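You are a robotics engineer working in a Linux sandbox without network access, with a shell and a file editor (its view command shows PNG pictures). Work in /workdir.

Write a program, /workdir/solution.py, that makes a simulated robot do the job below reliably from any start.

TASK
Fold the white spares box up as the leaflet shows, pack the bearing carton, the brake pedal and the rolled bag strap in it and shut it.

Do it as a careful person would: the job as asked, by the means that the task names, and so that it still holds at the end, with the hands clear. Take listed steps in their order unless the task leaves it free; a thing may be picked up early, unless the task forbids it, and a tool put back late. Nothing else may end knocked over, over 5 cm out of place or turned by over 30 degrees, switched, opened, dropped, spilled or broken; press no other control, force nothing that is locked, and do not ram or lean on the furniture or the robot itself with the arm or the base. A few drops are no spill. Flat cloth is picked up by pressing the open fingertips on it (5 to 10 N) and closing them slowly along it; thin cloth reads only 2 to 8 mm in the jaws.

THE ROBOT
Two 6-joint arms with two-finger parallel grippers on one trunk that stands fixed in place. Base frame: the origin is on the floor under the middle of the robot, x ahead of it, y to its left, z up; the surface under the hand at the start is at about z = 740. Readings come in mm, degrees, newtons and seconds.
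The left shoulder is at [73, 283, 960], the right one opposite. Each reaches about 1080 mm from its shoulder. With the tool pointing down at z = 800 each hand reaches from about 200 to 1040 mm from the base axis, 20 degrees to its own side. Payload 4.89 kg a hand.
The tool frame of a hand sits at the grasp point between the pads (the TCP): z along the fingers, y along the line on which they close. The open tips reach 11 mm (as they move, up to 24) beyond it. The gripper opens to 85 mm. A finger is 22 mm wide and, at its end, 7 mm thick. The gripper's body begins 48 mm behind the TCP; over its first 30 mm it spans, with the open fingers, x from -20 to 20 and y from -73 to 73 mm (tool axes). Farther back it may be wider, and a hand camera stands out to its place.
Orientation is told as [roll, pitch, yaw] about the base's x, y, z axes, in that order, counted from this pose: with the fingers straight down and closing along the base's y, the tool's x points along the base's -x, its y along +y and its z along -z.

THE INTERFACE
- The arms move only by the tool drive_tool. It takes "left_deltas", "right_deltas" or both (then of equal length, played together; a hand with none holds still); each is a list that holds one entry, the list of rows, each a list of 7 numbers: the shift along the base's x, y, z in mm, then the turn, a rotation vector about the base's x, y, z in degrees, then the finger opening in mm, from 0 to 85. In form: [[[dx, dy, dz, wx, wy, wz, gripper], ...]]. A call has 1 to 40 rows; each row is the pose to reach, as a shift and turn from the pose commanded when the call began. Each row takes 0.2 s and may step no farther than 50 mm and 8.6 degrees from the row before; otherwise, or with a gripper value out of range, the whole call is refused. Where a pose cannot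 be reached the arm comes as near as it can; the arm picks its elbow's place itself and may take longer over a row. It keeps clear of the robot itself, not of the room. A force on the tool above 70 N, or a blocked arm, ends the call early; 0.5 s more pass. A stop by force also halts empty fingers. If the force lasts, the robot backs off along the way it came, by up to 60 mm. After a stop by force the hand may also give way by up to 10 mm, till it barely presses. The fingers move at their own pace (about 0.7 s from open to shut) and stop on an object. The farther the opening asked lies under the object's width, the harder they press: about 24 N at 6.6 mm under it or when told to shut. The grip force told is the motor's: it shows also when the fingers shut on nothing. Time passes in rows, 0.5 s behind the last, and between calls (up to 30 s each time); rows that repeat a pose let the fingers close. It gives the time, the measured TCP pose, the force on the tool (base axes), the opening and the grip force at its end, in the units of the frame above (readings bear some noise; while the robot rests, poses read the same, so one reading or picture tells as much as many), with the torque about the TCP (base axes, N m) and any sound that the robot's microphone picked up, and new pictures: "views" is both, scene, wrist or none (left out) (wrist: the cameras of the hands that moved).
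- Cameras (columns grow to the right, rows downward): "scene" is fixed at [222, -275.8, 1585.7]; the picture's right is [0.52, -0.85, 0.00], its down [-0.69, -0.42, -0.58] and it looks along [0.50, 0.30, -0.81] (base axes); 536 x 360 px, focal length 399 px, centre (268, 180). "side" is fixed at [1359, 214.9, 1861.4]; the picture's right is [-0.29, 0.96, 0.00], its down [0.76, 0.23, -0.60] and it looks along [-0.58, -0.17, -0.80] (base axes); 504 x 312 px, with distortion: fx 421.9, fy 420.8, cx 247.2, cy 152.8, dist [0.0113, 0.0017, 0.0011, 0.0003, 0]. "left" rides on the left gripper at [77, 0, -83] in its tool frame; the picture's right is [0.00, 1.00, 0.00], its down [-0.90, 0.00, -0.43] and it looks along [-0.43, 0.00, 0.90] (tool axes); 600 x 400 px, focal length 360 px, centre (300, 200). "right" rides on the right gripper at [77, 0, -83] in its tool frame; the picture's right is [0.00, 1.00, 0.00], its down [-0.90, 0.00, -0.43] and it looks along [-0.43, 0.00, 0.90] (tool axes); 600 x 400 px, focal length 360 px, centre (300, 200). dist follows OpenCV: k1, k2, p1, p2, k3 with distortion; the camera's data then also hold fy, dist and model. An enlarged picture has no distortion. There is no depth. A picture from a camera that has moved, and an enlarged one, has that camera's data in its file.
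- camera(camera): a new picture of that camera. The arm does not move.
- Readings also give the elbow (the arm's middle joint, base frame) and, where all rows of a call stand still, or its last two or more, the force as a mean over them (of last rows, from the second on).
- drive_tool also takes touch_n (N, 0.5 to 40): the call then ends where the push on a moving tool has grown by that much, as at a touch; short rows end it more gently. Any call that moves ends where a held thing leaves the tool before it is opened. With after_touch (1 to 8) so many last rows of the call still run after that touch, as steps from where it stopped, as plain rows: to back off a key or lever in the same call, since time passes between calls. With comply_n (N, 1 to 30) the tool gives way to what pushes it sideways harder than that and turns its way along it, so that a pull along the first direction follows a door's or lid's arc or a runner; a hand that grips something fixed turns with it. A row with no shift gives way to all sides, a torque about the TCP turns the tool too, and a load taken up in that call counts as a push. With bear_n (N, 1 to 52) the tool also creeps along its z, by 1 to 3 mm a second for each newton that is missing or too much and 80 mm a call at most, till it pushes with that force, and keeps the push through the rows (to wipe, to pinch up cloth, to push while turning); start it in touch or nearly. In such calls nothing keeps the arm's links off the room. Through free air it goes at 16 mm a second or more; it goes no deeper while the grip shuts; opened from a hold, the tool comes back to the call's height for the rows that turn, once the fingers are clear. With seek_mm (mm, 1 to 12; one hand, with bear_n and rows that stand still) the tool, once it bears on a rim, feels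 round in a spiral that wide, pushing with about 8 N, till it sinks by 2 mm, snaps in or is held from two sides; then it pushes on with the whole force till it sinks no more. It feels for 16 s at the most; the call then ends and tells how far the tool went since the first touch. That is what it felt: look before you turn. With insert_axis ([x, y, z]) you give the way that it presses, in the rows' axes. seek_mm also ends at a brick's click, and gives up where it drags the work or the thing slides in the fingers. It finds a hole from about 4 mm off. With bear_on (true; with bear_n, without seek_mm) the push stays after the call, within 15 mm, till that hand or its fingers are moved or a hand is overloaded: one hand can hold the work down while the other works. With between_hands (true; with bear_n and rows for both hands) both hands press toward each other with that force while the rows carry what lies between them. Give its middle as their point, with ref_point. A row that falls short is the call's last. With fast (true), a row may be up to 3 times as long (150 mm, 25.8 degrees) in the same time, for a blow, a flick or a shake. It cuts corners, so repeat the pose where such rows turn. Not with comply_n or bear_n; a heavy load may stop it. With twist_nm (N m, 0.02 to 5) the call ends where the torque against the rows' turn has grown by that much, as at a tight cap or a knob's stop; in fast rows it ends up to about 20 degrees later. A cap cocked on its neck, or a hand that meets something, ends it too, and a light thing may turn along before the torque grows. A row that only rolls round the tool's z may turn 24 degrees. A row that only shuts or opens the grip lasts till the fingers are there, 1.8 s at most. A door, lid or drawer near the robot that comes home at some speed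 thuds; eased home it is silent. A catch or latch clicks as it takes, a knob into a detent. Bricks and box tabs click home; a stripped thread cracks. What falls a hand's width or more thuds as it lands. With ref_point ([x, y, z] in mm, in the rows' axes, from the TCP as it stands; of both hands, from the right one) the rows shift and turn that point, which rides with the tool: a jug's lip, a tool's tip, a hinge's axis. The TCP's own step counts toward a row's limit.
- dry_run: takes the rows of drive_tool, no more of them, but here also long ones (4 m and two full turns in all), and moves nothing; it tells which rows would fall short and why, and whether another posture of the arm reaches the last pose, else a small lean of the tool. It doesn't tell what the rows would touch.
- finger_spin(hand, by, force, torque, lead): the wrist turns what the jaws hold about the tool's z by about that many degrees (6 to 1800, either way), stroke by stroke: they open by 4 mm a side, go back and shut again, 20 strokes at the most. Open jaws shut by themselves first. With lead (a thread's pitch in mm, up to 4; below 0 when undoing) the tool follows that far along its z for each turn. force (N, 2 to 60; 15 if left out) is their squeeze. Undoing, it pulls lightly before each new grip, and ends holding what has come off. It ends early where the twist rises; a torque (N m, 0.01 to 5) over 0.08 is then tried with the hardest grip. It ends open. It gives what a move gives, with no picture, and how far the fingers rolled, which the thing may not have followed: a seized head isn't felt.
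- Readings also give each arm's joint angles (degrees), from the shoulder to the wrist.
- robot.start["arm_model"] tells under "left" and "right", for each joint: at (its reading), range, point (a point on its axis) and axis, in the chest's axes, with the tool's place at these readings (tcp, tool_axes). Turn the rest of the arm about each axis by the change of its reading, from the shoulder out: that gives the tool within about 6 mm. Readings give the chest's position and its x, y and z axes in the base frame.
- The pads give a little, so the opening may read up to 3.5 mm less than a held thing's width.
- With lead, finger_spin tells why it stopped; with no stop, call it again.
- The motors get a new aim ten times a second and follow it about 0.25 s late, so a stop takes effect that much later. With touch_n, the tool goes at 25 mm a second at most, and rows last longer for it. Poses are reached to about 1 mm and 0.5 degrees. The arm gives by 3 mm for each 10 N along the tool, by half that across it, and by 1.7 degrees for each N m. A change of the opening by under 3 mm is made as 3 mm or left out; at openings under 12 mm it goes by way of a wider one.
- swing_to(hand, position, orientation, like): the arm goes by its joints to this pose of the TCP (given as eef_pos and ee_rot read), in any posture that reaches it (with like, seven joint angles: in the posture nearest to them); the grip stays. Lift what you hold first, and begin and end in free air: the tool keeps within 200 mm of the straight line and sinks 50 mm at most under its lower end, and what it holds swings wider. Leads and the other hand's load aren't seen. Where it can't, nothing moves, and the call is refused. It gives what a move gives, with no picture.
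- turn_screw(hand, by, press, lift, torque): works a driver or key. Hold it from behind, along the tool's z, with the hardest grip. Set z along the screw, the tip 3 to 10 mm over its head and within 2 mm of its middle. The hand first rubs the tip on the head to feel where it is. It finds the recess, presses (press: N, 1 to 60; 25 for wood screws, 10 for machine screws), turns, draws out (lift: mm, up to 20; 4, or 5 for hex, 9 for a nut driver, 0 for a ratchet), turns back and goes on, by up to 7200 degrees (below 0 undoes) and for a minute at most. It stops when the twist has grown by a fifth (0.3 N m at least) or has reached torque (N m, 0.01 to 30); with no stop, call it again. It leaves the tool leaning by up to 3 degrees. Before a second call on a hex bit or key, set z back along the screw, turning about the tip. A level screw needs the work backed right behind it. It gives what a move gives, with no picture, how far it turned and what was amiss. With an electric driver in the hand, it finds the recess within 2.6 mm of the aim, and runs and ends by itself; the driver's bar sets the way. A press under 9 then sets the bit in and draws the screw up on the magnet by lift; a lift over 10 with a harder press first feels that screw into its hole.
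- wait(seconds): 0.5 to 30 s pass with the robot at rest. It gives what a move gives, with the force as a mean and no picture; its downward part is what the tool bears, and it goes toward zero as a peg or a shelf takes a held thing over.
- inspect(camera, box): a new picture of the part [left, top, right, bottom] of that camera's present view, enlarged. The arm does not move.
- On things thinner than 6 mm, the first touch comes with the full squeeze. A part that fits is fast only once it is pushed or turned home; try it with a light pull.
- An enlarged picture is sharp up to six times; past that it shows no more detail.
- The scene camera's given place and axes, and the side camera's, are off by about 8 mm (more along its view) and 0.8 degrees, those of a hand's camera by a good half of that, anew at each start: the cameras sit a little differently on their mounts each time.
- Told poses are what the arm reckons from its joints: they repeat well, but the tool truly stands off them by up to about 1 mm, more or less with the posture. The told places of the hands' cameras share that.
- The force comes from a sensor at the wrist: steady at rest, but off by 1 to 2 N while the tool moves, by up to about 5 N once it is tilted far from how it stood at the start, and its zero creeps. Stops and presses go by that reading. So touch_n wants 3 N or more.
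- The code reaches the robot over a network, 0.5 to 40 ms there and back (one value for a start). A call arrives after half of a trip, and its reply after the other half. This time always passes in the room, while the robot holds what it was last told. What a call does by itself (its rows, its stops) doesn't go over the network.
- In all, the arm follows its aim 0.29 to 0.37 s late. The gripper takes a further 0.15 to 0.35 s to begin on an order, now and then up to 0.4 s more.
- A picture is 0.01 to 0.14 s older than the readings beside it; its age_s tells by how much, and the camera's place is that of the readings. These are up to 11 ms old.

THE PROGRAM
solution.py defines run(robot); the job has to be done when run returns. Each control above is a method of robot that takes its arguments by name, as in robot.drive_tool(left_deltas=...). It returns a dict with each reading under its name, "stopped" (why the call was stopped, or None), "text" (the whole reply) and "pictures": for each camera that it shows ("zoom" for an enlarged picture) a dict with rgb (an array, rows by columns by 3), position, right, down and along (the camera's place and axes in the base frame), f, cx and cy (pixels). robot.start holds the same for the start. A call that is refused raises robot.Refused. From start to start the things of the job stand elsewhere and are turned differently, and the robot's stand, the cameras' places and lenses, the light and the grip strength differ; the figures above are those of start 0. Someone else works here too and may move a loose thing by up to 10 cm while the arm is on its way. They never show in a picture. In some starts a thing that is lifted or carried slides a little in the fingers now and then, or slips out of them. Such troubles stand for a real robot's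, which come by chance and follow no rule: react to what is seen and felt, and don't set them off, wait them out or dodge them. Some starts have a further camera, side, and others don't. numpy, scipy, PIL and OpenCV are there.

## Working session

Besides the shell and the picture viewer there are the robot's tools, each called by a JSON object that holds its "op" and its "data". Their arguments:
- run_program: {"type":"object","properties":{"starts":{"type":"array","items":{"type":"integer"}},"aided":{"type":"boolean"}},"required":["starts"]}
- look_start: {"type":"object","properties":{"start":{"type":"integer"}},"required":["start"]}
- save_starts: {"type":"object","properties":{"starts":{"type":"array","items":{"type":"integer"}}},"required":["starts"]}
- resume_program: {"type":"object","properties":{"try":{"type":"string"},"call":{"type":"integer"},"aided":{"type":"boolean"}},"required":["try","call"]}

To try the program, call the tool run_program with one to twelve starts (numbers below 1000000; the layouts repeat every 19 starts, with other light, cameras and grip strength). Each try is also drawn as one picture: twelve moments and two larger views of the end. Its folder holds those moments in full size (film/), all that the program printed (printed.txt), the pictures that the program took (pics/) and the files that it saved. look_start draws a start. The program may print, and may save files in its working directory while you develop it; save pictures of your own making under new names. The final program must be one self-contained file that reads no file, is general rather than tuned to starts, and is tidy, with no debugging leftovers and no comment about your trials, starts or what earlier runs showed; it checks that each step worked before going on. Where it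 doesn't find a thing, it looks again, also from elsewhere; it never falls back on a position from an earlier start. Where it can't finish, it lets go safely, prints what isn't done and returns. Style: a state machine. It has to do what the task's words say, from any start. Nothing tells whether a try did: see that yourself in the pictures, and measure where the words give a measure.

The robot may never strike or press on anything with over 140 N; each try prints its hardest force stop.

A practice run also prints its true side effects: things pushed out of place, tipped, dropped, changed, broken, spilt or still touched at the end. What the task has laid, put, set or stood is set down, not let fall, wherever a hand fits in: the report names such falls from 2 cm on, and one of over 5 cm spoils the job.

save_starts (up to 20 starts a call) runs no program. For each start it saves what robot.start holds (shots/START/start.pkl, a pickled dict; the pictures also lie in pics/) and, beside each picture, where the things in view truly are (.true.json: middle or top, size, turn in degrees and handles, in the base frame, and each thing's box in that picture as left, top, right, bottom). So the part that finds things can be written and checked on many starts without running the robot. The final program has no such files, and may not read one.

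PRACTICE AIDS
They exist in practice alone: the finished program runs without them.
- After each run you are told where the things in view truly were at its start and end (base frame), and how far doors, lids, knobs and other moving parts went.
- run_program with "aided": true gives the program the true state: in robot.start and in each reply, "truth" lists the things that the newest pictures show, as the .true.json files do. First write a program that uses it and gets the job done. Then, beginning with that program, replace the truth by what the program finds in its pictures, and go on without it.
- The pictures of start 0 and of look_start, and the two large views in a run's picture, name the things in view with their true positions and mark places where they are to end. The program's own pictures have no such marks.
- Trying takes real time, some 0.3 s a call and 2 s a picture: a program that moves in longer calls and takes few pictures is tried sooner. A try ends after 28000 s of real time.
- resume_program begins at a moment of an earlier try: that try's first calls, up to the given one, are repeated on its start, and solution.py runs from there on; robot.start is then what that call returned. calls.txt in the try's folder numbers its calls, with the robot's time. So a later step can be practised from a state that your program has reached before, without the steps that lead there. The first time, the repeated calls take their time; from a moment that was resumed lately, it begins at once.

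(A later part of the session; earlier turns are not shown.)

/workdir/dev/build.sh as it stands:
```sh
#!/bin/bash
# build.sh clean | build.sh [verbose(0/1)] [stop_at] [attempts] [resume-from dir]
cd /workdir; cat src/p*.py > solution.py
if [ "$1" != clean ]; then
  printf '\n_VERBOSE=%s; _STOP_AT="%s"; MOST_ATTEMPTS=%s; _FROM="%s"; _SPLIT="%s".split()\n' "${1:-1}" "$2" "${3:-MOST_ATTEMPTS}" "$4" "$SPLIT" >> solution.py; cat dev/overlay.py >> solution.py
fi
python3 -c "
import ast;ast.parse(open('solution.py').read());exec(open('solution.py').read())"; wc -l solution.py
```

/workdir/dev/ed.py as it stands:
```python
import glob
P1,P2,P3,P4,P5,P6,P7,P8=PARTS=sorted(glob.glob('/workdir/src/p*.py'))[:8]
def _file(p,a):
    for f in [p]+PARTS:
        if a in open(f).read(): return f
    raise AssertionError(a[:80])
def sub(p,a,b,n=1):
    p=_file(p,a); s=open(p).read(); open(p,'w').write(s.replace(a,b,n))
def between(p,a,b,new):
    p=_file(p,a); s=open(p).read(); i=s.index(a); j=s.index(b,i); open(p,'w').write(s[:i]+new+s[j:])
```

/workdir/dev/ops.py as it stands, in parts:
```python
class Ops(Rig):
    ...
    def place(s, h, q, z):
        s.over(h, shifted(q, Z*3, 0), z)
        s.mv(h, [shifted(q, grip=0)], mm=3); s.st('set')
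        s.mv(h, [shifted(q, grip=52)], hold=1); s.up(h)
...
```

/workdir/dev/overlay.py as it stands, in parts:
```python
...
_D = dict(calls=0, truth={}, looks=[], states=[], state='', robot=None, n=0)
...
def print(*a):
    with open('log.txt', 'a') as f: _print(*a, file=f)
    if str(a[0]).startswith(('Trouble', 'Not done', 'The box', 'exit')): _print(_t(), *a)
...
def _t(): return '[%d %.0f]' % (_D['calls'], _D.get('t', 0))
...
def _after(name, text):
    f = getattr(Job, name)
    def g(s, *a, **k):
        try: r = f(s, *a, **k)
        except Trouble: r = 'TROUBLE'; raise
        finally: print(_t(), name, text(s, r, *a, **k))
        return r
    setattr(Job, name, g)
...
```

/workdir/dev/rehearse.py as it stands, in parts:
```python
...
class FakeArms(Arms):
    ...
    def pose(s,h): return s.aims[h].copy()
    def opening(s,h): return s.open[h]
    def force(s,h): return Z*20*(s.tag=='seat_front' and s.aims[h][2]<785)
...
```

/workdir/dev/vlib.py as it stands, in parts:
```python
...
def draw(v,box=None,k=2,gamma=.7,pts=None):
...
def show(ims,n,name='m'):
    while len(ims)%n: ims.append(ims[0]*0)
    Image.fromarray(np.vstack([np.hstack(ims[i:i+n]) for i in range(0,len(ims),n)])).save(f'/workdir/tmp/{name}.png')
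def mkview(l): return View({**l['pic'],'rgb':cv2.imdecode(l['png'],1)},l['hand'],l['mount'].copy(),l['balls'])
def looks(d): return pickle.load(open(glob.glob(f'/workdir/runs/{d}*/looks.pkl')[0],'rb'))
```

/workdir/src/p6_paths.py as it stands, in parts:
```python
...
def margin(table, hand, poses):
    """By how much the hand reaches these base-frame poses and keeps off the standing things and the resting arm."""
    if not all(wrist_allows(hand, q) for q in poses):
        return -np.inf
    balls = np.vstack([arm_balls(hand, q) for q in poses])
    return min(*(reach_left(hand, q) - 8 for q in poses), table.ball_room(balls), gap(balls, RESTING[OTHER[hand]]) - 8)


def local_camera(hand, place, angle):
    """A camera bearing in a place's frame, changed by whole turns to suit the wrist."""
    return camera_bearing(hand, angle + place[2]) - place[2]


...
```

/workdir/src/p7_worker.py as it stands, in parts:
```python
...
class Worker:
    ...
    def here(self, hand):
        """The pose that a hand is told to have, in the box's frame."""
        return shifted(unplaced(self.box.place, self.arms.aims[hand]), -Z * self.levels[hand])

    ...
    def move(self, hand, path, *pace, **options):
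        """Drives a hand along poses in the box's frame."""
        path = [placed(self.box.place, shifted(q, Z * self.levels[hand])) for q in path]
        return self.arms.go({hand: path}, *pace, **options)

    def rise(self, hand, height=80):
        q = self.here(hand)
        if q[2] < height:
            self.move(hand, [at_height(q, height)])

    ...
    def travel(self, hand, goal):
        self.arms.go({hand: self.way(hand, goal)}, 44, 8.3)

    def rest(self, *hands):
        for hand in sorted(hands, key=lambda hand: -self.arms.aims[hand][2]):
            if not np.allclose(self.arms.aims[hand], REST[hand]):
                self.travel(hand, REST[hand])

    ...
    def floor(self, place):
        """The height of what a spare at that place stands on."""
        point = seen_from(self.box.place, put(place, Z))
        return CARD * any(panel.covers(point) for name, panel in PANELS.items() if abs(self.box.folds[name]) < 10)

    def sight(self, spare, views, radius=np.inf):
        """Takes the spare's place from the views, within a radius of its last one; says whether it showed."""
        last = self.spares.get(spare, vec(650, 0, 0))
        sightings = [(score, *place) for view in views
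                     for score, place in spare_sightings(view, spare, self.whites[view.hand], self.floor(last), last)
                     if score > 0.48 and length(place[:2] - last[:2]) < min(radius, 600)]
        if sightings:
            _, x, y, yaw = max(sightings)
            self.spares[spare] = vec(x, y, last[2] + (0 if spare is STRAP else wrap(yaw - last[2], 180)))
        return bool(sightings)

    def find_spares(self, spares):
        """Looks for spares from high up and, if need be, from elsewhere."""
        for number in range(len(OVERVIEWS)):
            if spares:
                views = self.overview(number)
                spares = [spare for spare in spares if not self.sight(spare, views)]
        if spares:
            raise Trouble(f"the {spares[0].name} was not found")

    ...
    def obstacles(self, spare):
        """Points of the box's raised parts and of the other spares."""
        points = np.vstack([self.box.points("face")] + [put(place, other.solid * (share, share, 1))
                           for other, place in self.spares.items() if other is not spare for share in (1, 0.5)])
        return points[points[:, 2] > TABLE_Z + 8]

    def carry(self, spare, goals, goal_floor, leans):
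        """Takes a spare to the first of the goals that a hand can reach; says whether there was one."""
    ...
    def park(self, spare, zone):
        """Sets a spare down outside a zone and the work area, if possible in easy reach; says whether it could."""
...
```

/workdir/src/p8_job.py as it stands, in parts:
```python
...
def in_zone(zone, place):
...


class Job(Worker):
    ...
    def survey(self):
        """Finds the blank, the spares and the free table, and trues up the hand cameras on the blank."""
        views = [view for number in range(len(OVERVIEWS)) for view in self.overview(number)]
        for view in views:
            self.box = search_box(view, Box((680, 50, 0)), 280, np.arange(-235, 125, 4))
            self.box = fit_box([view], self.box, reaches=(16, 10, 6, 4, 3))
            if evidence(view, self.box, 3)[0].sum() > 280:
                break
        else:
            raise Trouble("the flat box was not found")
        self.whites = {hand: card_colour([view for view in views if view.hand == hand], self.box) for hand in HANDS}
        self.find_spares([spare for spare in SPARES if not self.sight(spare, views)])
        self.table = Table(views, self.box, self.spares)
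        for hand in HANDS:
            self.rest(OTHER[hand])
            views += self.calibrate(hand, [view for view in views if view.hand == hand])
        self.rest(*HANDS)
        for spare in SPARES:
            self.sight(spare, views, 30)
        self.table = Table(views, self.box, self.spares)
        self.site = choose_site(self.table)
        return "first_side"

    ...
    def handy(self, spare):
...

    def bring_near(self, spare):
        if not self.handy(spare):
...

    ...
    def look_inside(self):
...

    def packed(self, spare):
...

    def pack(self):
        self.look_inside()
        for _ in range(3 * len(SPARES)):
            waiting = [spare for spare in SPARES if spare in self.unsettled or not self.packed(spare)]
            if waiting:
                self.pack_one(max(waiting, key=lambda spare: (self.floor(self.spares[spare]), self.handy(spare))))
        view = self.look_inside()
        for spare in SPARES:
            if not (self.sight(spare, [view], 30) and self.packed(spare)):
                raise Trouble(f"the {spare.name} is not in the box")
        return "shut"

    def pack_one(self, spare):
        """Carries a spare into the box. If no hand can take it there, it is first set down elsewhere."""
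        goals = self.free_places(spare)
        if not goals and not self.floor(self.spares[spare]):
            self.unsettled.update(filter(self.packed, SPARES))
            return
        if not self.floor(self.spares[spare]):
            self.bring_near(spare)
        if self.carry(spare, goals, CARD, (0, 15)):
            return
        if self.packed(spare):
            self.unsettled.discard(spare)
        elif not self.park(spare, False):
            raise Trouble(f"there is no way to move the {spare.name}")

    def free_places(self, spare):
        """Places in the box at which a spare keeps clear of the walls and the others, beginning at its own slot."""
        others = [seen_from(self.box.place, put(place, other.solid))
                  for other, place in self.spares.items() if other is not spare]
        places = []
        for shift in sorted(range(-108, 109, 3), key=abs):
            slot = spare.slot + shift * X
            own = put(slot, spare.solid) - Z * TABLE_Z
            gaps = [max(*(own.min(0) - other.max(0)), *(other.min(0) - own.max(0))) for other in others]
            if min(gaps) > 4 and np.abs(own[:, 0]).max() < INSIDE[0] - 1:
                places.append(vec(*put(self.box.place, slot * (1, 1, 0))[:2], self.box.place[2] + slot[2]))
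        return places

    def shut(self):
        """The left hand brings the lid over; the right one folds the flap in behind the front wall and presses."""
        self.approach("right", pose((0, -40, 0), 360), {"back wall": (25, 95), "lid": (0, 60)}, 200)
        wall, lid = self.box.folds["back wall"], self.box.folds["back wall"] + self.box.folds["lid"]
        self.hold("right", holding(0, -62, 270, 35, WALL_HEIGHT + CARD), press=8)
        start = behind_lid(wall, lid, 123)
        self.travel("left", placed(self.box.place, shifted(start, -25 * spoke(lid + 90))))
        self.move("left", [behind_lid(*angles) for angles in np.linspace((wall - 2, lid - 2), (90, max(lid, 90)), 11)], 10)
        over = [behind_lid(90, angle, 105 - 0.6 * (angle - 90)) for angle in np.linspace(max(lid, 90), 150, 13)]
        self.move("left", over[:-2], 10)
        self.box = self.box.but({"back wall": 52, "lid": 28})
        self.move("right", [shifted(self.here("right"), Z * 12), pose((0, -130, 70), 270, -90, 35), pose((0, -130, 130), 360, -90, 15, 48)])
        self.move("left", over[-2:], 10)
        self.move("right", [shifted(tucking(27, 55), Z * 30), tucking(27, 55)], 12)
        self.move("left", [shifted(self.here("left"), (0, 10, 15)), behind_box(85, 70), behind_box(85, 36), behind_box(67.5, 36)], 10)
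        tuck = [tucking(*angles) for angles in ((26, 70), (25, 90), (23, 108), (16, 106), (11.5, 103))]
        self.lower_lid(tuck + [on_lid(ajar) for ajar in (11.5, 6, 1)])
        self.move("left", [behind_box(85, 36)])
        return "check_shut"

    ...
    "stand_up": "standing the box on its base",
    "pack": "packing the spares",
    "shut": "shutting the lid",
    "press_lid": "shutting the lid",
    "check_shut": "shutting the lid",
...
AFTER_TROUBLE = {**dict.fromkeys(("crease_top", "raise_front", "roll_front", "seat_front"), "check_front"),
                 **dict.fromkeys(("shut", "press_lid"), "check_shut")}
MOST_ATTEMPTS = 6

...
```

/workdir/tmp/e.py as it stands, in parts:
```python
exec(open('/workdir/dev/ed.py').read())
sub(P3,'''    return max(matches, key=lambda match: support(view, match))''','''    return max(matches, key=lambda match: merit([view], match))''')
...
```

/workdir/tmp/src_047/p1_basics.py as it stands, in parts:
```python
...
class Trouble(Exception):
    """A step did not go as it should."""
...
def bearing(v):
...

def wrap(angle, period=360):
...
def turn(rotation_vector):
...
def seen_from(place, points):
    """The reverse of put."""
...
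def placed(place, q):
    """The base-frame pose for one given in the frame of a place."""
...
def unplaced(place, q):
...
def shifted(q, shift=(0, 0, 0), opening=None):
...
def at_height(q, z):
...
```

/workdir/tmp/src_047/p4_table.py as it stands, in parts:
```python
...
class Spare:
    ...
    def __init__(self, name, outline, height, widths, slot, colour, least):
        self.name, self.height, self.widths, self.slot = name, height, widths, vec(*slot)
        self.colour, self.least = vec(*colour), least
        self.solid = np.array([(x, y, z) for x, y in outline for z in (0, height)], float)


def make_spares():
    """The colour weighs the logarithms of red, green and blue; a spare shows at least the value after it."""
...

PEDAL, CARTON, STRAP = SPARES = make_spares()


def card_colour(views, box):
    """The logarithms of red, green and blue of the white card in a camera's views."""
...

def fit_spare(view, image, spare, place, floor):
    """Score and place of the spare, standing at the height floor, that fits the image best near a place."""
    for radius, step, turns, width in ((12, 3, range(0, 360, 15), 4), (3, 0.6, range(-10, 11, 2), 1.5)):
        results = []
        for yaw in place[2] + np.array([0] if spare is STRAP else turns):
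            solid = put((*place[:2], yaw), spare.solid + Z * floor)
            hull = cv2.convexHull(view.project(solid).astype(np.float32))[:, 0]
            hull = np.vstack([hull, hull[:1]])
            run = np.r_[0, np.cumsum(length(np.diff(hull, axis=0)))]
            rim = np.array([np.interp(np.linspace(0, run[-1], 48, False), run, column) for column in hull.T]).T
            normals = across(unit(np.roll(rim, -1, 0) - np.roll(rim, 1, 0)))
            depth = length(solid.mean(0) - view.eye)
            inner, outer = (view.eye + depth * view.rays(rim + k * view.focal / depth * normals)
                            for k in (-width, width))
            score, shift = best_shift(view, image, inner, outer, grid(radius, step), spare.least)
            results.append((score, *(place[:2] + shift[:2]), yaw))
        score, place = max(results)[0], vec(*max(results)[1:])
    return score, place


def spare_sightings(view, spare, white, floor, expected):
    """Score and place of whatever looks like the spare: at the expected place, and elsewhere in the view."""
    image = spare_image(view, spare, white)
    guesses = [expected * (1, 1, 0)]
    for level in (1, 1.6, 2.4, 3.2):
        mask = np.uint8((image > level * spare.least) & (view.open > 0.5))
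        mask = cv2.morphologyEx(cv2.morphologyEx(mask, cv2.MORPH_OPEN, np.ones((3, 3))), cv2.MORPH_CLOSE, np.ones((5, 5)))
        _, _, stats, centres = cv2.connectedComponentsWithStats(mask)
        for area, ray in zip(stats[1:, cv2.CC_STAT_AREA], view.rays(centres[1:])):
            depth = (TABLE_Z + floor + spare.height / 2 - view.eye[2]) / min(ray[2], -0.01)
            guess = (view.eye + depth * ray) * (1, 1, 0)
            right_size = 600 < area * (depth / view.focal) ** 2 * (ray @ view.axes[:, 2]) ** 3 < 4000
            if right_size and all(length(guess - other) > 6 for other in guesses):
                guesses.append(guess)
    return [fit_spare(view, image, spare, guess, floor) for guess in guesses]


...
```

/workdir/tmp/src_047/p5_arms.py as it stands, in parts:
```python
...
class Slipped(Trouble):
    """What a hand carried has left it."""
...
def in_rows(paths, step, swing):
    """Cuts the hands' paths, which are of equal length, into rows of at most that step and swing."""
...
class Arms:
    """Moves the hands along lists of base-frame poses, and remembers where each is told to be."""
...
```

View /workdir/runs/051_start43/film.png

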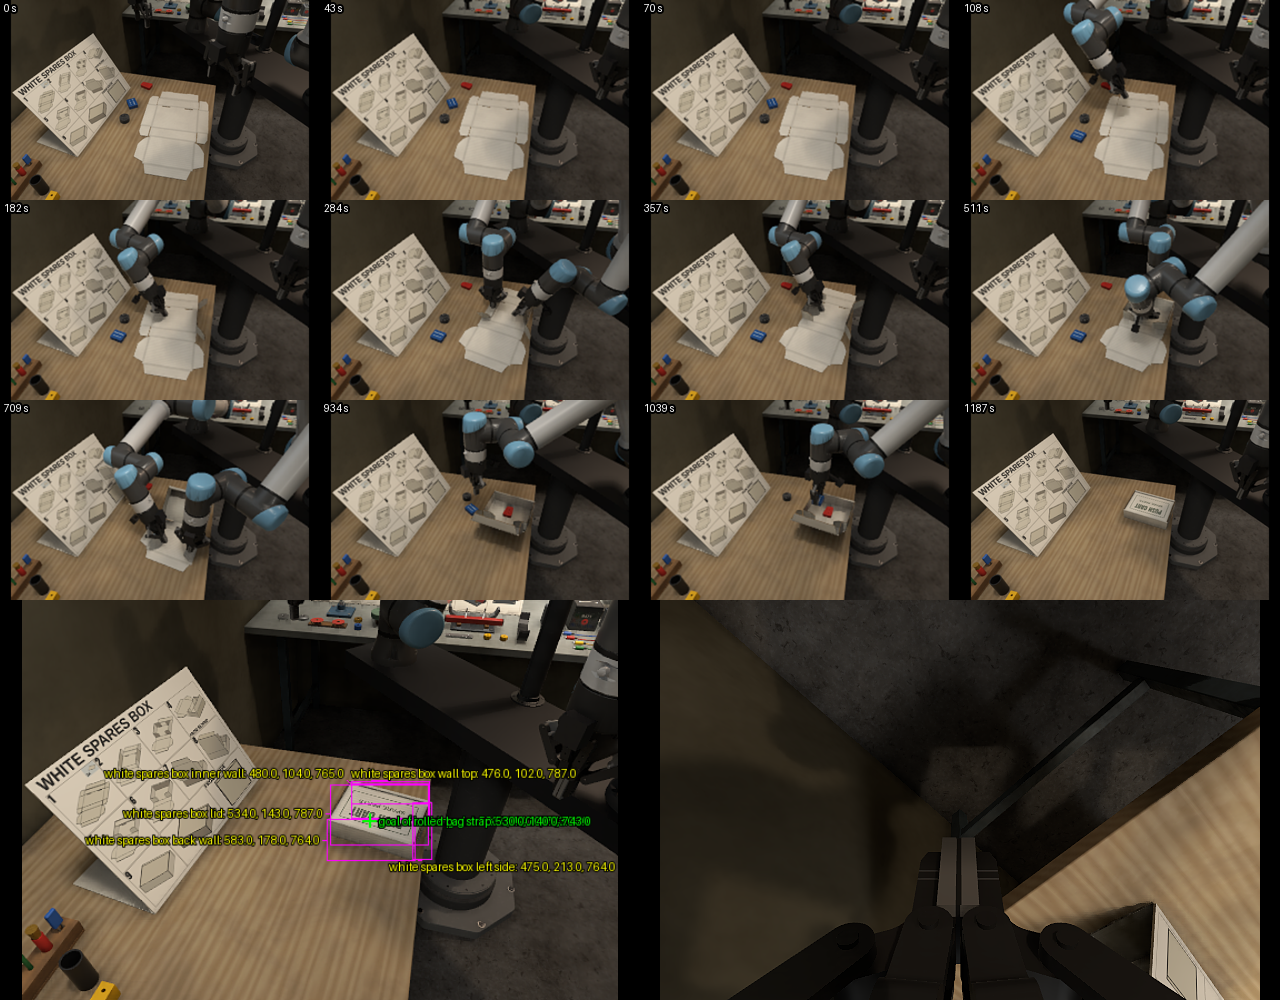

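```bash
cd /workdir; python3 - <<'EOF'
exec(open('/workdir/dev/vlib.py').read())
def tr(d,a,b):
    A=Arms.__new__(Arms)
    for c,st,r in pickle.load(open(f'/workdir/runs/{d}/trace.pkl','rb')):
        if a<=c<=b:
            A.reading=r
            print(c,'%.0f'%r['t'],*[f"{h[0]}{A.pose(h)[:6].round(1)} F{A.force(h).round(1)} o{r[h+'_opening']:.1f}" for h in HANDS if A.pose(h)[2]<900],(r['stopped'] or '')[:110])
    for i,l in enumerate(looks(d)):
        if a<=l['call']<=b: print('look',i,l['call'],{k:(t['centre'],t['yaw']) for k,t in l['truth'].items() if 'pedal' in k})
tr('051_start34',430,462); tr('051_start38',45,58)
EOF
grep -n "take" runs/051_start34/log.txt | cut -c1-150
```

```text
431 1002 r[ 806.6 -187.   833.2  214.2   -0.2    0.2] F[ 0.7 -0.5  1.5] o58.0 
434 1004 r[ 807.9 -184.   813.   216.    -0.2    0.2] F[ 0.4 -0.5  1.3] o58.0 
435 1008 r[ 808.3 -183.8  747.2  216.1   -0.2    0.3] F[0.6 0.  2.3] o58.0 stopped in row 3 (right hand): the force on the tool changed by as much as was asked; the commanded pose now l
436 1009 r[ 807.5 -184.5  832.3  216.1    0.2   -0.4] F[ 0.7 -0.3  1.2] o58.0 
437 1010 r[ 807.5 -184.4  832.5  216.1    0.2   -0.4] F[ 0.9 -0.3  1.5] o58.0 
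438 1012 r[ 807.5 -184.4  832.5  216.1    0.2   -0.4] F[ 0.8 -0.3  1.6] o58.0 
441 1014 r[ 807.6 -184.3  813.1  216.1    0.2   -0.3] F[ 0.3 -0.4  1.6] o58.0 
442 1017 r[ 808.4 -184.2  747.6  216.    -0.2   -0. ] F[0.4 0.1 2.8] o58.0 stopped in row 3 (right hand): the force on the tool changed by as much as was asked; the commanded pose now l
443 1018 r[ 807.9 -184.4  832.6  216.     0.3   -0.3] F[ 0.4 -0.3  0.9] o58.0 
444 1020 r[ 807.9 -184.4  832.4  216.     0.3   -0.3] F[0.5 0.2 1.1] o58.0 
445 1021 r[ 807.9 -184.4  832.4  216.     0.3   -0.3] F[0.6 0.2 1.2] o58.0 
448 1023 r[ 807.6 -184.2  812.9  216.     0.3   -0.3] F[0.3 0.  1.7] o58.0 
449 1027 r[ 807.8 -184.1  747.7  216.     0.3   -0.2] F[ 0.7 -0.3  2.3] o58.0 stopped in row 3 (right hand): the force on the tool changed by as much as was asked; the commanded pose now l
450 1028 r[ 807.6 -184.3  832.4  216.     0.3   -0.3] F[ 0.9 -0.4  0.7] o58.0 
451 1029 r[ 807.6 -184.3  832.5  216.     0.3   -0.3] F[ 0.6 -0.4  0.9] o58.0 
452 1030 r[ 807.6 -184.3  832.6  216.     0.3   -0.3] F[ 0.6 -0.4  1.3] o58.0 
455 1032 r[ 807.6 -184.2  813.   216.     0.1   -0.1] F[ 0.3 -0.6  1.3] o58.0 
456 1036 r[ 808.4 -184.6  746.6  215.9   -0.4    0.3] F[-1.  -0.3  8.4] o58.8 
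457 1038 r[ 808.9 -184.1  748.5  215.9   -0.4   -0.1] F[ 0.8  0.7 12.6] o36.8 
458 1043 r[579.2 -19.  759.8 214.4  -0.   -0. ] F[0.9 0.  1. ] o36.8 
459 1044 r[578.5 -18.6 752.1 214.4  -0.   -0. ] F[ 0.3 -0.7  2.1] o36.8 stopped in row 5 (right hand): the force on the tool changed by as much as was asked; the commanded pose now l
460 1046 r[578.5 -18.6 752.1 214.4  -0.   -0. ] F[ 0.7 -0.1  1.4] o48.8 
461 1048 r[578.3 -18.8 841.8 214.4  -0.1  -0.1] F[0.7 0.1 0.8] o58.8 
look 67 430 {'brake pedal': ([807.0, -185.0, 748.0], 36.0)}
look 68 433 {'brake pedal': ([807.0, -185.0, 748.0], 36.0)}
look 69 440 {'brake pedal': ([807.0, -185.0, 748.0], 36.0)}
look 70 447 {'brake pedal': ([807.0, -185.0, 748.0], 36.0)}
look 71 454 {'brake pedal': ([807.0, -185.0, 748.0], 36.0)}
47 84 l[387.4 -60.  813.5 234.   -0.   -0. ] F[-0.1 -0.5  0.3] o58.5 
48 88 l[387.7 -59.1 742.7 234.    0.1   0.1] F[ 0.3 -0.2  0.1] o58.5 
49 90 l[387.8 -59.1 742.7 234.    0.1   0.1] F[ 0.2 -0.1 -0.1] o0.0 
50 92 l[387.7 -59.1 742.7 234.    0.1   0.1] F[ 0.2 -0.1 -0.1] o58.1 
51 93 l[387.7 -59.8 832.6 234.   -0.    0.1] F[ 0.  -0.6 -0.1] o58.1 
52 94 l[387.8 -59.8 833.1 234.    0.1   0.1] F[-0.1 -0.6 -0.2] o58.1 
55 99 
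56 102 
look 14 46 {'brake pedal': ([387.0, -59.0, 748.0], -125.0)}
look 15 54 {'brake pedal': ([371.0, 37.0, 748.0], -124.0)}
look 16 58 {'brake pedal': ([371.0, 37.0, 748.0], -124.0)}
4:[55 102] take r brake pedal [ 503. -163.  745.  182.  -15.   -1.] -> [929.   8. 745. 215.] now [928.1   6.7  34. ] 
6:[68 127] take r bearing carton [ 552. -270.  743.  221.    0.    0.] -> [ 904. -196.  743.  125.] now [ 904.6 -194.8 -146. ] 
8:[81 148] take r rolled bag strap [928. -71. 745. 210. -13.  -8.] -> [941. -87. 745. 215.] now [940.4 -89.1   5. ] 
52:[267 624] take r brake pedal [929.   8. 745. 216. -12.  -9.] -> [ 809. -184.  745.  215.] now [928.1   7.3  36. ] TROUBLE
56:[296 677] take r brake pedal [920.  -6. 745. 210. -13.  -7.] -> [ 809. -184.  745.  215.] now [ 808.7 -184.1   36. ] 
59:[304 691] take r bearing carton [ 905. -194.  743.  124.    0.    0.] -> [ 796. -268.  743.  125.] now [ 905.1 -194.3 -146. ] TROUBLE
63:[333 744] take r rolled bag strap [942. -88. 745. 215. -12.  -9.] -> [ 737. -135.  745.  215.] now [ 735.8 -137.1    5. ] 
90:[463 1049] take r brake pedal [ 808. -184.  743.  216.    0.    0.] -> [579. -18. 746. 215.] now [578.9 -19.1  34. ] 
92:[476 1076] take r bearing carton [ 847. -234.  743.  216.    0.    0.] -> [607. -60. 746. 125.] now [ 608.2  -58.2 -236. ] 
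94:[489 1104] take l rolled bag strap [ 734. -138.  743.  125.    0.    0.] -> [550.  24. 746. 125.] now [551.2  22.3   4.5] 
```

```bash
cd /workdir; python3 - <<'EOF'
exec(open('dev/ed.py').read())
sub(P4,'''        self.solid = np.array([(x, y, z) for x, y in outline for z in (0, height)], float)
''','''        self.solid = np.array([(x, y, z) for x, y in outline for z in (0, height)], float)
        corners = self.solid[1::2]
        self.top = np.vstack([*np.linspace(corners, np.roll(corners, 1, 0), 5, False), corners * (0.5, 0.5, 1)])
''')
between(P7,'''        points = np.vstack([self.box.points("face")] + [put(place, other.solid''','''        return points[points''','''        others = [put(place, other.top) for other, place in self.spares.items() if other is not spare]
        points = np.vstack([self.box.points("face"), *others])
''')
between(P8,'''        for spare in SPARES:
            if in_zone(zone''','''        self.rest(*HANDS)

    def swept''','''        for _ in SPARES:
            in_the_way = [spare for spare in SPARES if in_zone(zone, self.spares[spare]) and not self.packed(spare)]
            if in_the_way and not any(self.park(spare, zone) for spare in in_the_way):
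                raise Trouble(f"there is no way to move the {in_the_way[0].name}")
''')
sub(P8,'''            if waiting:
                self.pack_one(max(waiting, key=lambda spare: (self.floor(self.spares[spare]), self.handy(spare))))
''','''            waiting.sort(key=lambda spare: (-self.floor(self.spares[spare]), not self.handy(spare)))
            if waiting and not any(self.pack_one(spare) for spare in waiting):
                raise Trouble(f"there is no way to move the {waiting[0].name}")
''')
between(P8,'''    def pack_one(self, spare):''','''    def free_places''','''    def pack_one(self, spare):
        """Carries a spare into the box or, if no hand can take it there, elsewhere. Says whether it got on."""
        goals = self.free_places(spare)
        if not self.floor(self.spares[spare]):
            if not goals:
                self.unsettled.update(filter(self.packed, SPARES))
                return True
            self.bring_near(spare)
        if self.carry(spare, goals, CARD, (0, 15)):
            return True
        if self.packed(spare):
            self.unsettled.discard(spare)
            return True
        return self.park(spare, False)

''')
EOF
cat > dev/hook_drop.py <<'EOF'

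# drops the carried spare where it is _DROPS[name] mm inside the tray's outline
_go = Arms.go
_take = Job.take
def take(s, hand, spare, *a):
    _D['job'], _D['spare'] = s, spare
    return _take(s, hand, spare, *a)
Job.take = take
def go(s, paths, *a, **k):
    if k.get('carrying') and not k.get('touch') and _D['state'] == 'pack' and _DROPS[_D['spare'].name[0:2]]:
        (h, p), = paths.items(); rows = [r[h] for r in in_rows({h: [s.aims[h], *p]}, 2, 7)]
        depth = [(vec(SIDE_X, WALL_Y - 3) - np.abs(seen_from(_D['job'].box.place, q[:3])[:2])).min() for q in rows]
        if depth[0] < -20:
            d = _DROPS[_D['spare'].name[0:2]].pop(0); i = int(np.argmax(np.array(depth) > d))
            _go(s, {h: rows[:i:8] + [rows[i]]}, *a, **k); _go(s, {h: [shifted(rows[i], opening=s.opening(h) + 8)]}, settle=2); _go(s, {h: [rows[i]]}, settle=2)
            print(_t(), 'DROP', _D['spare'].name, d, unplaced(_D['job'].box.place, rows[i])[:4])
            raise Slipped('test drop')
    return _go(s, paths, *a, **k)
Arms.go = go
_sight = Job.sight
def sight(s, spare, views, radius=np.inf):
    r = _sight(s, spare, views, radius); t = _D['truth'].get(spare.name)
    if s.site is not None and t: print(_t(), 'sight', spare.name, r, seen_from(s.box.place, put(s.spares[spare], np.zeros(3)))[:2], 'true', seen_from(s.box.place, vec(*t['centre'])), t.get('size'), 'yaw%+.0f' % wrap(t['yaw'] - s.spares[spare][2], 180))
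    return r
Job.sight = sight
EOF
dev/build.sh 1 shut 9 045_start28; cat dev/hook_drop.py >> solution.py; echo "_DROPS=dict(br=[6], be=[-6], ro=[6])" >> solution.py
```

```text
1908 solution.py
```

{"op": "resume_program", "data": {"try": "045_start28", "call": 342, "aided": true}}

```text
start 28: the program ran to its end; ended at 2000 s after 715 calls; force stops 0; side effects: brake pedal was let fall 3 cm into its place; picture: runs/052_start28/film.png
truly, at the start (base frame, mm): white spares box middle [667.0, 21.0, 741.0], turned -120.0 degrees; bearing carton middle [401.0, -40.0, 749.0], turned 109.0 degrees; white spares box inside top [669.0, 20.0, 743.0], turned -120.0 degrees; brake pedal middle [677.0, -262.0, 748.0], turned -179.0 degrees; rolled bag strap middle [852.0, 116.0, 749.0], turned -82.0 degrees; white spares box left front ear middle [645.0, 166.0, 741.0], turned to -0.0 degrees (shut 90.0, open 0.0); white spares box left side middle [724.0, 120.0, 741.0], turned to 0.0 degrees (shut 90.0, open 0.0); white spares box left back ear middle [801.0, 76.0, 741.0], turned to 0.0 degrees (shut 90.0, open 0.0); white spares box wall top middle [568.0, 79.0, 741.0], turned to -0.0 degrees (shut 90.0, open 0.0); white spares box right back ear middle [687.0, -122.0, 741.0], turned to 0.0 degrees (shut 90.0, open 0.0); white spares box front wall middle [590.0, 66.0, 741.0], turned to -0.0 degrees (shut 90.0, open 0.0); white spares box inner wall middle [546.0, 92.0, 741.0], turned to -0.0 degrees (shut 90.0, open 0.0); white spares box right side middle [610.0, -78.0, 741.0], turned to 0.0 degrees (shut 90.0, open 0.0); white spares box right lid wing middle [768.0, -157.0, 742.0], turned to 0.0 degrees (shut 90.0, open 0.0); white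 spares box right front ear middle [531.0, -32.0, 741.0], turned to -0.0 degrees (shut 90.0, open 0.0); box leaflet middle [931.0, -244.0, 873.0], turned -137.0 degrees
truly, at the end (base frame, mm): white spares box middle [561.0, 1.0, 741.0], turned -56.0 degrees; bearing carton middle [603.0, -232.0, 749.0], turned 125.0 degrees; white spares box inside top [563.0, 2.0, 743.0], turned -56.0 degrees; brake pedal middle [596.0, -66.0, 760.0], turned -151.0 degrees; rolled bag strap middle [724.0, -112.0, 749.0], turned -78.0 degrees; white spares box lid flap middle [720.0, 109.0, 871.0], turned to 50.7 degrees (shut 90.0, open 0.0); white spares box left lid wing middle [628.0, 148.0, 826.0], turned to 98.5 degrees (shut 90.0, open 0.0); white spares box right lid wing middle [723.0, 8.0, 826.0], turned to 96.1 degrees (shut 90.0, open 0.0); white spares box lid middle [683.0, 83.0, 812.0], turned to -0.1 degrees (shut 90.0, open 0.0); white spares box right side middle [613.0, -75.0, 764.0], turned to 89.0 degrees (shut 90.0, open 0.0); box leaflet middle [932.0, -244.0, 873.0], turned -137.0 degrees; white spares box right front ear middle [544.0, -87.0, 765.0], turned to 89.6 degrees (shut 90.0, open 0.0); white spares box right back ear middle [653.0, -17.0, 764.0], turned to 84.9 degrees (shut 90.0, open 0.0)
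truly, parts that move: white spares box left front ear turns from 90 (shut) to 0 (open) degrees: -0 at the start, -0 to 90.1 on the way, 89.6 at the end; white spares box left side turns from 90 (shut) to 0 (open) degrees: 0 at the start, 0 to 90.3 on the way, 90 at the end; white spares box left back ear turns from 90 (shut) to 0 (open) degrees: 0 at the start, 0 to 89.5 on the way, 86 at the end; white spares box wall top turns from 90 (shut) to 0 (open) degrees: -0 at the start, -0.1 to 98.2 on the way, 86.6 at the end; white spares box right back ear turns from 90 (shut) to 0 (open) degrees: 0 at the start, 0 to 89.5 on the way, 84.9 at the end; white spares box front wall turns from 90 (shut) to 0 (open) degrees: -0 at the start, -0 to 90.6 on the way, 89.4 at the end; white spares box inner wall turns from 90 (shut) to 0 (open) degrees: -0 at the start, -0.1 to 108.5 on the way, 92.5 at the end; white spares box right side turns from 90 (shut) to 0 (open) degrees: 0 at the start, 0 to 90.1 on the way, 89 at the end
[354 861] Trouble while packing the spares: test drop.
[423 965] Trouble while packing the spares: the brake pedal was not found.
[515 1118] Trouble while packing the spares: the brake pedal could not be grasped.
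[607 1270] Trouble while packing the spares: the brake pedal could not be grasped.
[699 1416] Trouble while packing the spares: the brake pedal could not be grasped.
[791 1568] Trouble while packing the spares: the brake pedal could not be grasped.
[883 1716] Trouble while packing the spares: the brake pedal could not be grasped.
[975 1862] Trouble while packing the spares: the brake pedal could not be grasped.
[1057 2000] Trouble while packing the spares: the brake pedal could not be grasped.
[1057 2000] Not done: packing the spares and all that follows.
```

```bash
cd /workdir; head -50 runs/052_start28/log.txt | cut -c1-170; python3 - <<'EOF'
exec(open('/workdir/dev/vlib.py').read())
L=looks('052')
ims=[]
for i in (2,3,5,6,7,8):
    v=mkview(L[i]); ims.append(draw(v,None,1)); print(i,L[i]['call'],L[i]['truth'].get('brake pedal'))
show(ims,3)
EOF
```

```text
resumed /workdir/runs/045_start28/states.pkl pack
[345 842] loc#0 r s0.91 [-0.1 -0.3  0. ] bw42 | true d[-2.3 -2.1] yaw-0.4 fl51 fw89 iw92 lfe90 ls90 lw98 rfe90 rs89 rw96 wt87
[348 847] sight brake pedal True [282.1 -53.9] true [280.2 -54.9   8. ] [54.0, 39.0, 16.0] yaw+1
[351 853] grasp ok
[354 861] DROP brake pedal 6 [ 85.3 -13.4  60.4 259.7]
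[354 861] take r brake pedal [ 679. -263.  743.  180.    0.    0.] -> [568.   2. 746. 214.] now [ 678.9 -263.     0. ] TROUBLE
Trouble while packing the spares: test drop.
[369 883] sight brake pedal False [284.4 -49.9] true [74.5 -9.6 20. ] [54.0, 39.0, 16.0] yaw+29
[369 883] sight bearing carton True [219.  -94.2] true [216.5 -95.9   9. ] [50.0, 40.0, 18.0] yaw+89
[369 883] sight rolled bag strap True [186.2  71.9] true [183.7  71.4   9. ] [42.0, 42.0, 19.0] yaw-83
[371 892] ===== recover -> None cpu4
[374 897] loc#6 r s0.89 [ 1.3 -0.8  0.6] bw43 | true d[-2.1 -2.3] yaw-0.3 fl51 fw89 iw92 lfe90 ls90 lw98 rfe90 rs89 rw96 wt87
[377 901] sight brake pedal False [282.5 -53.7] true [ 73.  -11.1  20. ] [54.0, 39.0, 16.0] yaw+29
[383 909] sight brake pedal False [282.5 -53.7] true [ 73.  -11.1  20. ] [54.0, 39.0, 16.0] yaw+29
[388 913] sight brake pedal True [ 85.1 -16.5] true [ 73.  -11.1  20. ] [54.0, 39.0, 16.0] yaw-7
[392 924] sight brake pedal False [ 85.1 -16.5] true [ 73.  -11.1  20. ] [54.0, 39.0, 16.0] yaw-7
[398 933] sight brake pedal False [ 85.1 -16.5] true [ 73.  -11.1  20. ] [54.0, 39.0, 16.0] yaw-7
[403 936] sight brake pedal True [ 80.2 -15.3] true [ 73.  -11.1  20. ] [54.0, 39.0, 16.0] yaw+3
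[407 946] sight brake pedal False [ 80.2 -15.3] true [ 73.  -11.1  20. ] [54.0, 39.0, 16.0] yaw+3
[413 956] sight brake pedal False [ 80.2 -15.3] true [ 73.  -11.1  20. ] [54.0, 39.0, 16.0] yaw+3
[418 960] sight brake pedal False [ 80.2 -15.3] true [ 73.  -11.1  20. ] [54.0, 39.0, 16.0] yaw+3
[423 965] sight brake pedal False [ 80.2 -15.3] true [ 73.  -11.1  20. ] [54.0, 39.0, 16.0] yaw+3
Trouble while packing the spares: the brake pedal was not found.
[435 987] sight brake pedal False [ 81.7 -14.1] true [74.6 -9.9 20. ] [54.0, 39.0, 16.0] yaw+3
[435 987] sight bearing carton True [218.8 -95. ] true [215.9 -97.2   9. ] [50.0, 40.0, 18.0] yaw+89
[435 987] sight rolled bag strap True [187.3  71.3] true [184.4  70.3   9. ] [42.0, 42.0, 19.0] yaw-83
[437 996] ===== recover -> None cpu5
[440 1000] loc#28 r s0.92 [ 1.5 -0.8  0.1] bw43 | true d[-2.  -2.1] yaw-0.2 fl51 fw89 iw92 lfe90 ls90 lw98 rfe90 rs89 rw96 wt87
[444 1010] sight brake pedal False [ 80.2 -15. ] true [ 73.  -10.8  20. ] [54.0, 39.0, 16.0] yaw+3
[450 1019] sight brake pedal False [ 80.2 -15. ] true [ 73.  -10.8  20. ] [54.0, 39.0, 16.0] yaw+3
[455 1023] sight brake pedal True [ 83.2 -14.8] true [ 73.  -10.8  20. ] [54.0, 39.0, 16.0] yaw-5
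[459 1033] sight brake pedal False [ 83.2 -14.8] true [ 73.  -10.8  20. ] [54.0, 39.0, 16.0] yaw-5
[465 1043] sight brake pedal False [ 83.2 -14.8] true [ 73.  -10.8  20. ] [54.0, 39.0, 16.0] yaw-5
[470 1047] sight brake pedal True [ 83.2 -14.8] true [ 73.  -10.8  20. ] [54.0, 39.0, 16.0] yaw-7
[474 1058] sight brake pedal False [ 83.2 -14.8] true [ 73.  -10.8  20. ] [54.0, 39.0, 16.0] yaw-7
[480 1068] sight brake pedal False [ 83.2 -14.8] true [ 73.  -10.8  20. ] [54.0, 39.0, 16.0] yaw-7
[485 1072] sight brake pedal True [ 81.  -14.8] true [ 73.  -10.8  20. ] [54.0, 39.0, 16.0] yaw+3
[489 1082] sight brake pedal False [ 81.  -14.8] true [ 73.  -10.8  20. ] [54.0, 39.0, 16.0] yaw+3
[495 1091] sight brake pedal False [ 81.  -14.8] true [ 73.  -10.8  20. ] [54.0, 39.0, 16.0] yaw+3
[500 1095] sight brake pedal True [ 82.4 -15. ] true [ 73.  -10.8  20. ] [54.0, 39.0, 16.0] yaw-7
[504 1104] sight brake pedal False [ 82.4 -15. ] true [ 73.  -10.8  20. ] [54.0, 39.0, 16.0] yaw-7
[510 1114] sight brake pedal False [ 82.4 -15. ] true [ 73.  -10.8  20. ] [54.0, 39.0, 16.0] yaw-7
[515 1118] sight brake pedal True [ 79.9 -15.4] true [ 73.  -10.8  20. ] [54.0, 39.0, 16.0] yaw+3
Trouble while packing the spares: the brake pedal could not be grasped.
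[527 1138] sight brake pedal False [ 81.4 -14.1] true [74.6 -9.5 20. ] [54.0, 39.0, 16.0] yaw+3
[527 1138] sight bearing carton True [219.2 -94. ] true [216.3 -96.1   9. ] [50.0, 40.0, 18.0] yaw+89
[527 1138] sight rolled bag strap True [186.6  71.7] true [184.1  71.2   9. ] [42.0, 42.0, 19.0] yaw-83
[529 1147] ===== recover -> None cpu4
[532 1151] loc#58 r s0.90 [ 1.6 -0.6  0.4] bw42 | true d[-2.  -2.3] yaw-0.2 fl51 fw89 iw92 lfe90 ls90 lw98 rfe90 rs89 rw96 wt87
[536 1161] sight brake pedal False [ 79.9 -15.7] true [ 73.1 -11.   20. ] [54.0, 39.0, 16.0] yaw+3
2 362 {'name': 'brake pedal', 'centre': [596.0, -66.0, 760.0], 'size': [54.0, 39.0, 16.0], 'yaw': -151.0, 'tilt': 90, 'foot_top_z': [738.0, 782.0]}
3 364 {'name': 'brake pedal', 'centre': [596.0, -66.0, 760.0], 'size': [54.0, 39.0, 16.0], 'yaw': -151.0, 'tilt': 90, 'foot_top_z': [738.0, 782.0]}
5 369 {'name': 'brake pedal', 'centre': [596.0, -66.0, 760.0], 'size': [54.0, 39.0, 16.0], 'yaw': -151.0, 'tilt': 90, 'foot_top_z': [738.0, 782.0]}
6 374 {'name': 'brake pedal', 'centre': [596.0, -66.0, 760.0], 'size': [54.0, 39.0, 16.0], 'yaw': -151.0, 'tilt': 90, 'foot_top_z': [738.0, 782.0]}
7 377 {'name': 'brake pedal', 'centre': [596.0, -66.0, 760.0], 'size': [54.0, 39.0, 16.0], 'yaw': -151.0, 'tilt': 90, 'foot_top_z': [738.0, 782.0]}
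8 381 {'name': 'brake pedal', 'centre': [596.0, -66.0, 760.0], 'size': [54.0, 39.0, 16.0], 'yaw': -151.0, 'tilt': 90, 'foot_top_z': [738.0, 782.0]}
```

View /workdir/tmp/m.png

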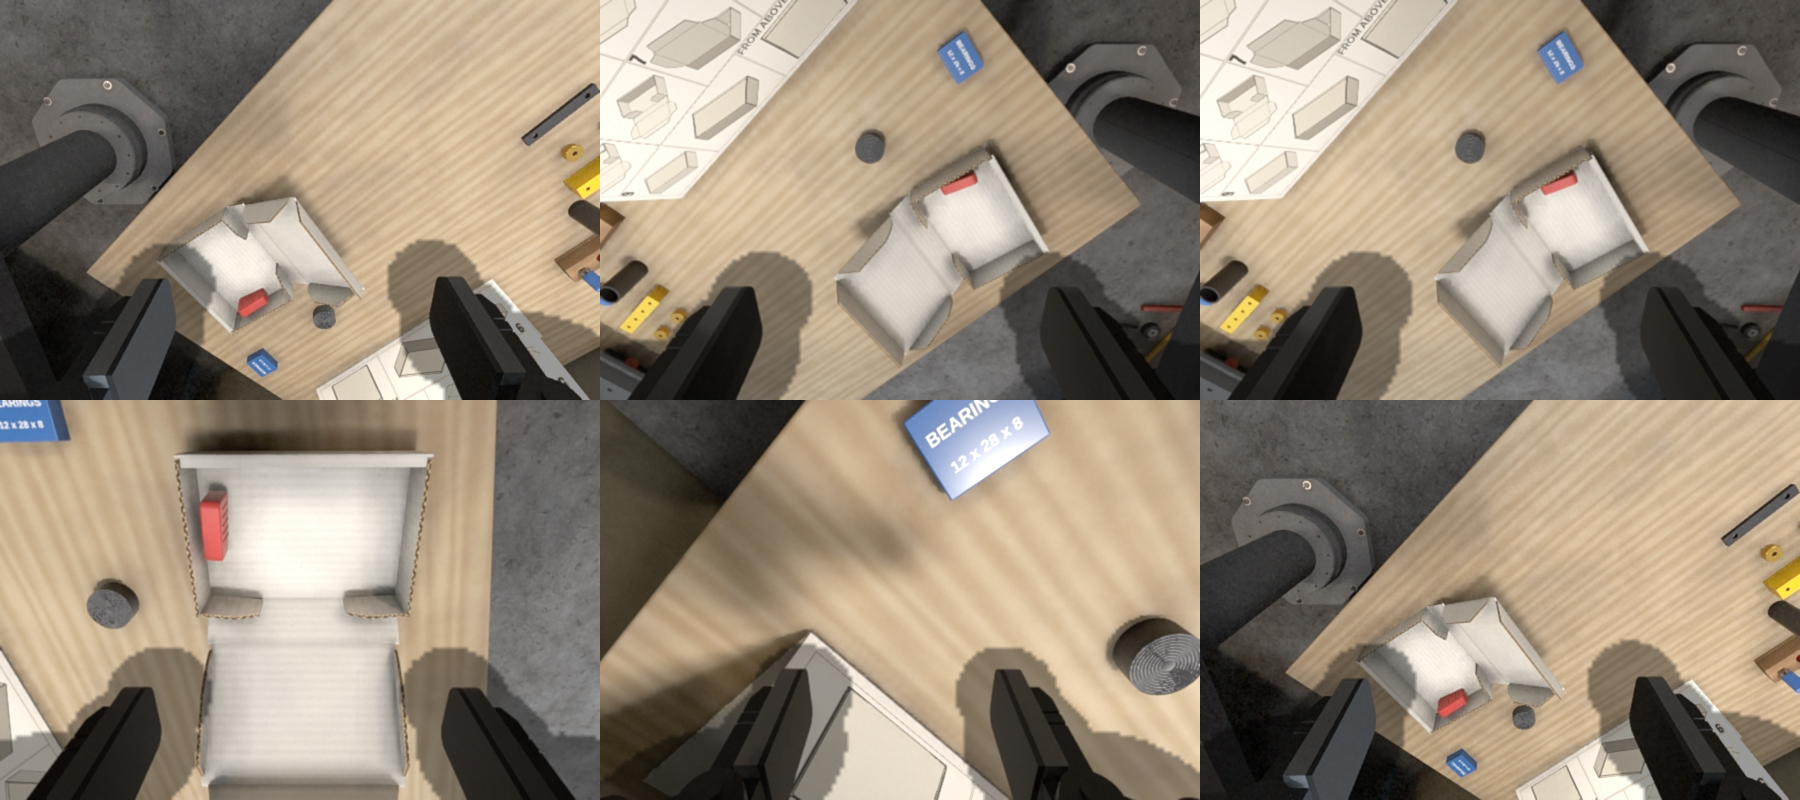

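```bash
cd /workdir; python3 - <<'EOF'
exec(open('dev/ed.py').read())
sub(P4,'''corners * (0.5, 0.5, 1)])
''','''corners * (0.5, 0.5, 1)])

    def tipped(self, tilt):
        """Its solid, turned about its middle by a rotation vector and standing on the floor."""
        points = (self.solid - Z * self.height / 2) @ turn(tilt).T
        return points - Z * points[:, 2].min()
''')
sub(P4,'''def fit_spare(view, image, spare, place, floor):
    """Score and place of the spare, standing at the height floor, that fits the image best near a place."""
''','''def fit_spare(view, image, spare, place, floor, tilt):
    """Score and place of the spare, standing at the height floor, that fits the image best near a place."""
''')
sub(P4,'''np.array([0] if spare is STRAP else turns):
            solid = put((*place[:2], yaw), spare.solid + Z * floor)''','''np.array([0] if spare is STRAP and not tilt.any() else turns):
            solid = put((*place[:2], yaw), spare.tipped(tilt) + Z * floor)''')
sub(P4,"def spare_sightings(view, spare, white, floor, expected):","def spare_sightings(view, spare, white, floor, expected, tilt=LYING):")
sub(P4,"guess, floor) for guess in guesses]","guess, floor, tilt) for guess in guesses]")
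sub(P4,'''PEDAL, CARTON, STRAP = SPARES = make_spares()
''','''PEDAL, CARTON, STRAP = SPARES = make_spares()
LYING, ON_EDGE = np.zeros(3), (90 * X, 90 * Y)
SIGHTED = 0.48
''')
sub(P7,"if score > 0.48 and","if score > SIGHTED and")
sub(P7,'''    def find_spares(self, spares):''','''    def sight_on_edge(self, spare, view):
        """If a spare shows better on edge than lying, takes its place from that and says so."""
        lying, *on_edge = (max((score, *place) for score, place in
                               spare_sightings(view, spare, self.whites[view.hand], CARD, self.spares[spare], tilt))
                           for tilt in (LYING, *ON_EDGE))
        score, *place = max(on_edge)
        if score <= max(SIGHTED, lying[0]):
            return False
        self.spares[spare] = vec(*place)
        return True

    def find_spares(self, spares):''')
sub(P8,'''    def shut(self):''','''    def lay_flat(self):
        """A spare that has slipped onto a wall may stand on edge beside it, where it cannot be grasped."""
        view = self.look_inside()
        for spare in self.unsettled:
            if self.sight_on_edge(spare, view) and self.draw_over(spare):
                return "lay_flat"
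            self.sight(spare, [view], 90)
        return "pack"

    def draw_over(self, spare):
        """Sets the fingertips on a spare and draws its top away from the nearest wall. Says whether it stood high."""
        middle = seen_from(self.box.place, put(self.spares[spare], Z * (spare.height + 10)))
        beyond = np.abs(middle[:2]) - (SIDE_X, WALL_Y - CARD)
        away = (X, Y)[beyond.argmax()] * np.sign(middle * beyond.max())
        pokes = [(hand, pose(middle, local_camera(hand, self.box.place, bearing(sign * away))))
                 for hand in HANDS for sign in (1, -1)]
        hand, q = max(pokes, key=lambda poke: margin(self.table, poke[0], [placed(self.box.place, poke[1])]))
        self.rest(OTHER[hand])
        self.travel(hand, placed(self.box.place, at_height(q, 80)))
        stood_high = self.move(hand, [q], 4, touch=3)
        if stood_high:
            top = self.here(hand)
            self.move(hand, [shifted(top, -Z), shifted(top, 32 * away - 3 * Z)], 3)
        self.rise(hand)
        return stood_high

    def shut(self):''')
sub(P8,'''    "pack": "packing the spares",
''','''    "pack": "packing the spares",
    "lay_flat": "packing the spares",
''')
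sub(P8,'''                 **dict.fromkeys(("shut", "press_lid"), "check_shut")}''','''                 "pack": "lay_flat", "shut": "check_shut", "press_lid": "check_shut"}''')
sub(P8,"MOST_ATTEMPTS = 6","MOST_ATTEMPTS = 8")
EOF
cat >> dev/hook_drop.py <<'EOF'
_soe = Job.sight_on_edge
def soe(s, spare, view):
    sc = [max(x[0] for x in spare_sightings(view, spare, s.whites[view.hand], CARD, s.spares[spare], t)) for t in (LYING, *ON_EDGE)]
    r = _soe(s, spare, view); t = _D['truth'].get(spare.name)
    print(_t(), 'on_edge#%d' % (len(_D['looks']) - 1), spare.name, r, *['%.2f' % x for x in sc], seen_from(s.box.place, put(s.spares[spare], np.zeros(3)))[:2], t and ('true', seen_from(s.box.place, vec(*t['centre'])), t.get('tilt')))
    return r
Job.sight_on_edge = soe
_after('draw_over', lambda s, r, sp: f'{r}')
EOF
sed -i "s/t.get('size'), 'yaw/t.get('tilt'), 'yaw/" dev/hook_drop.py
dev/build.sh 1 shut 9 045_start28; cat dev/hook_drop.py >> solution.py; echo "_DROPS=dict(br=[6], be=[-6], ro=[6])" >> solution.py
```

```text
1953 solution.py
```

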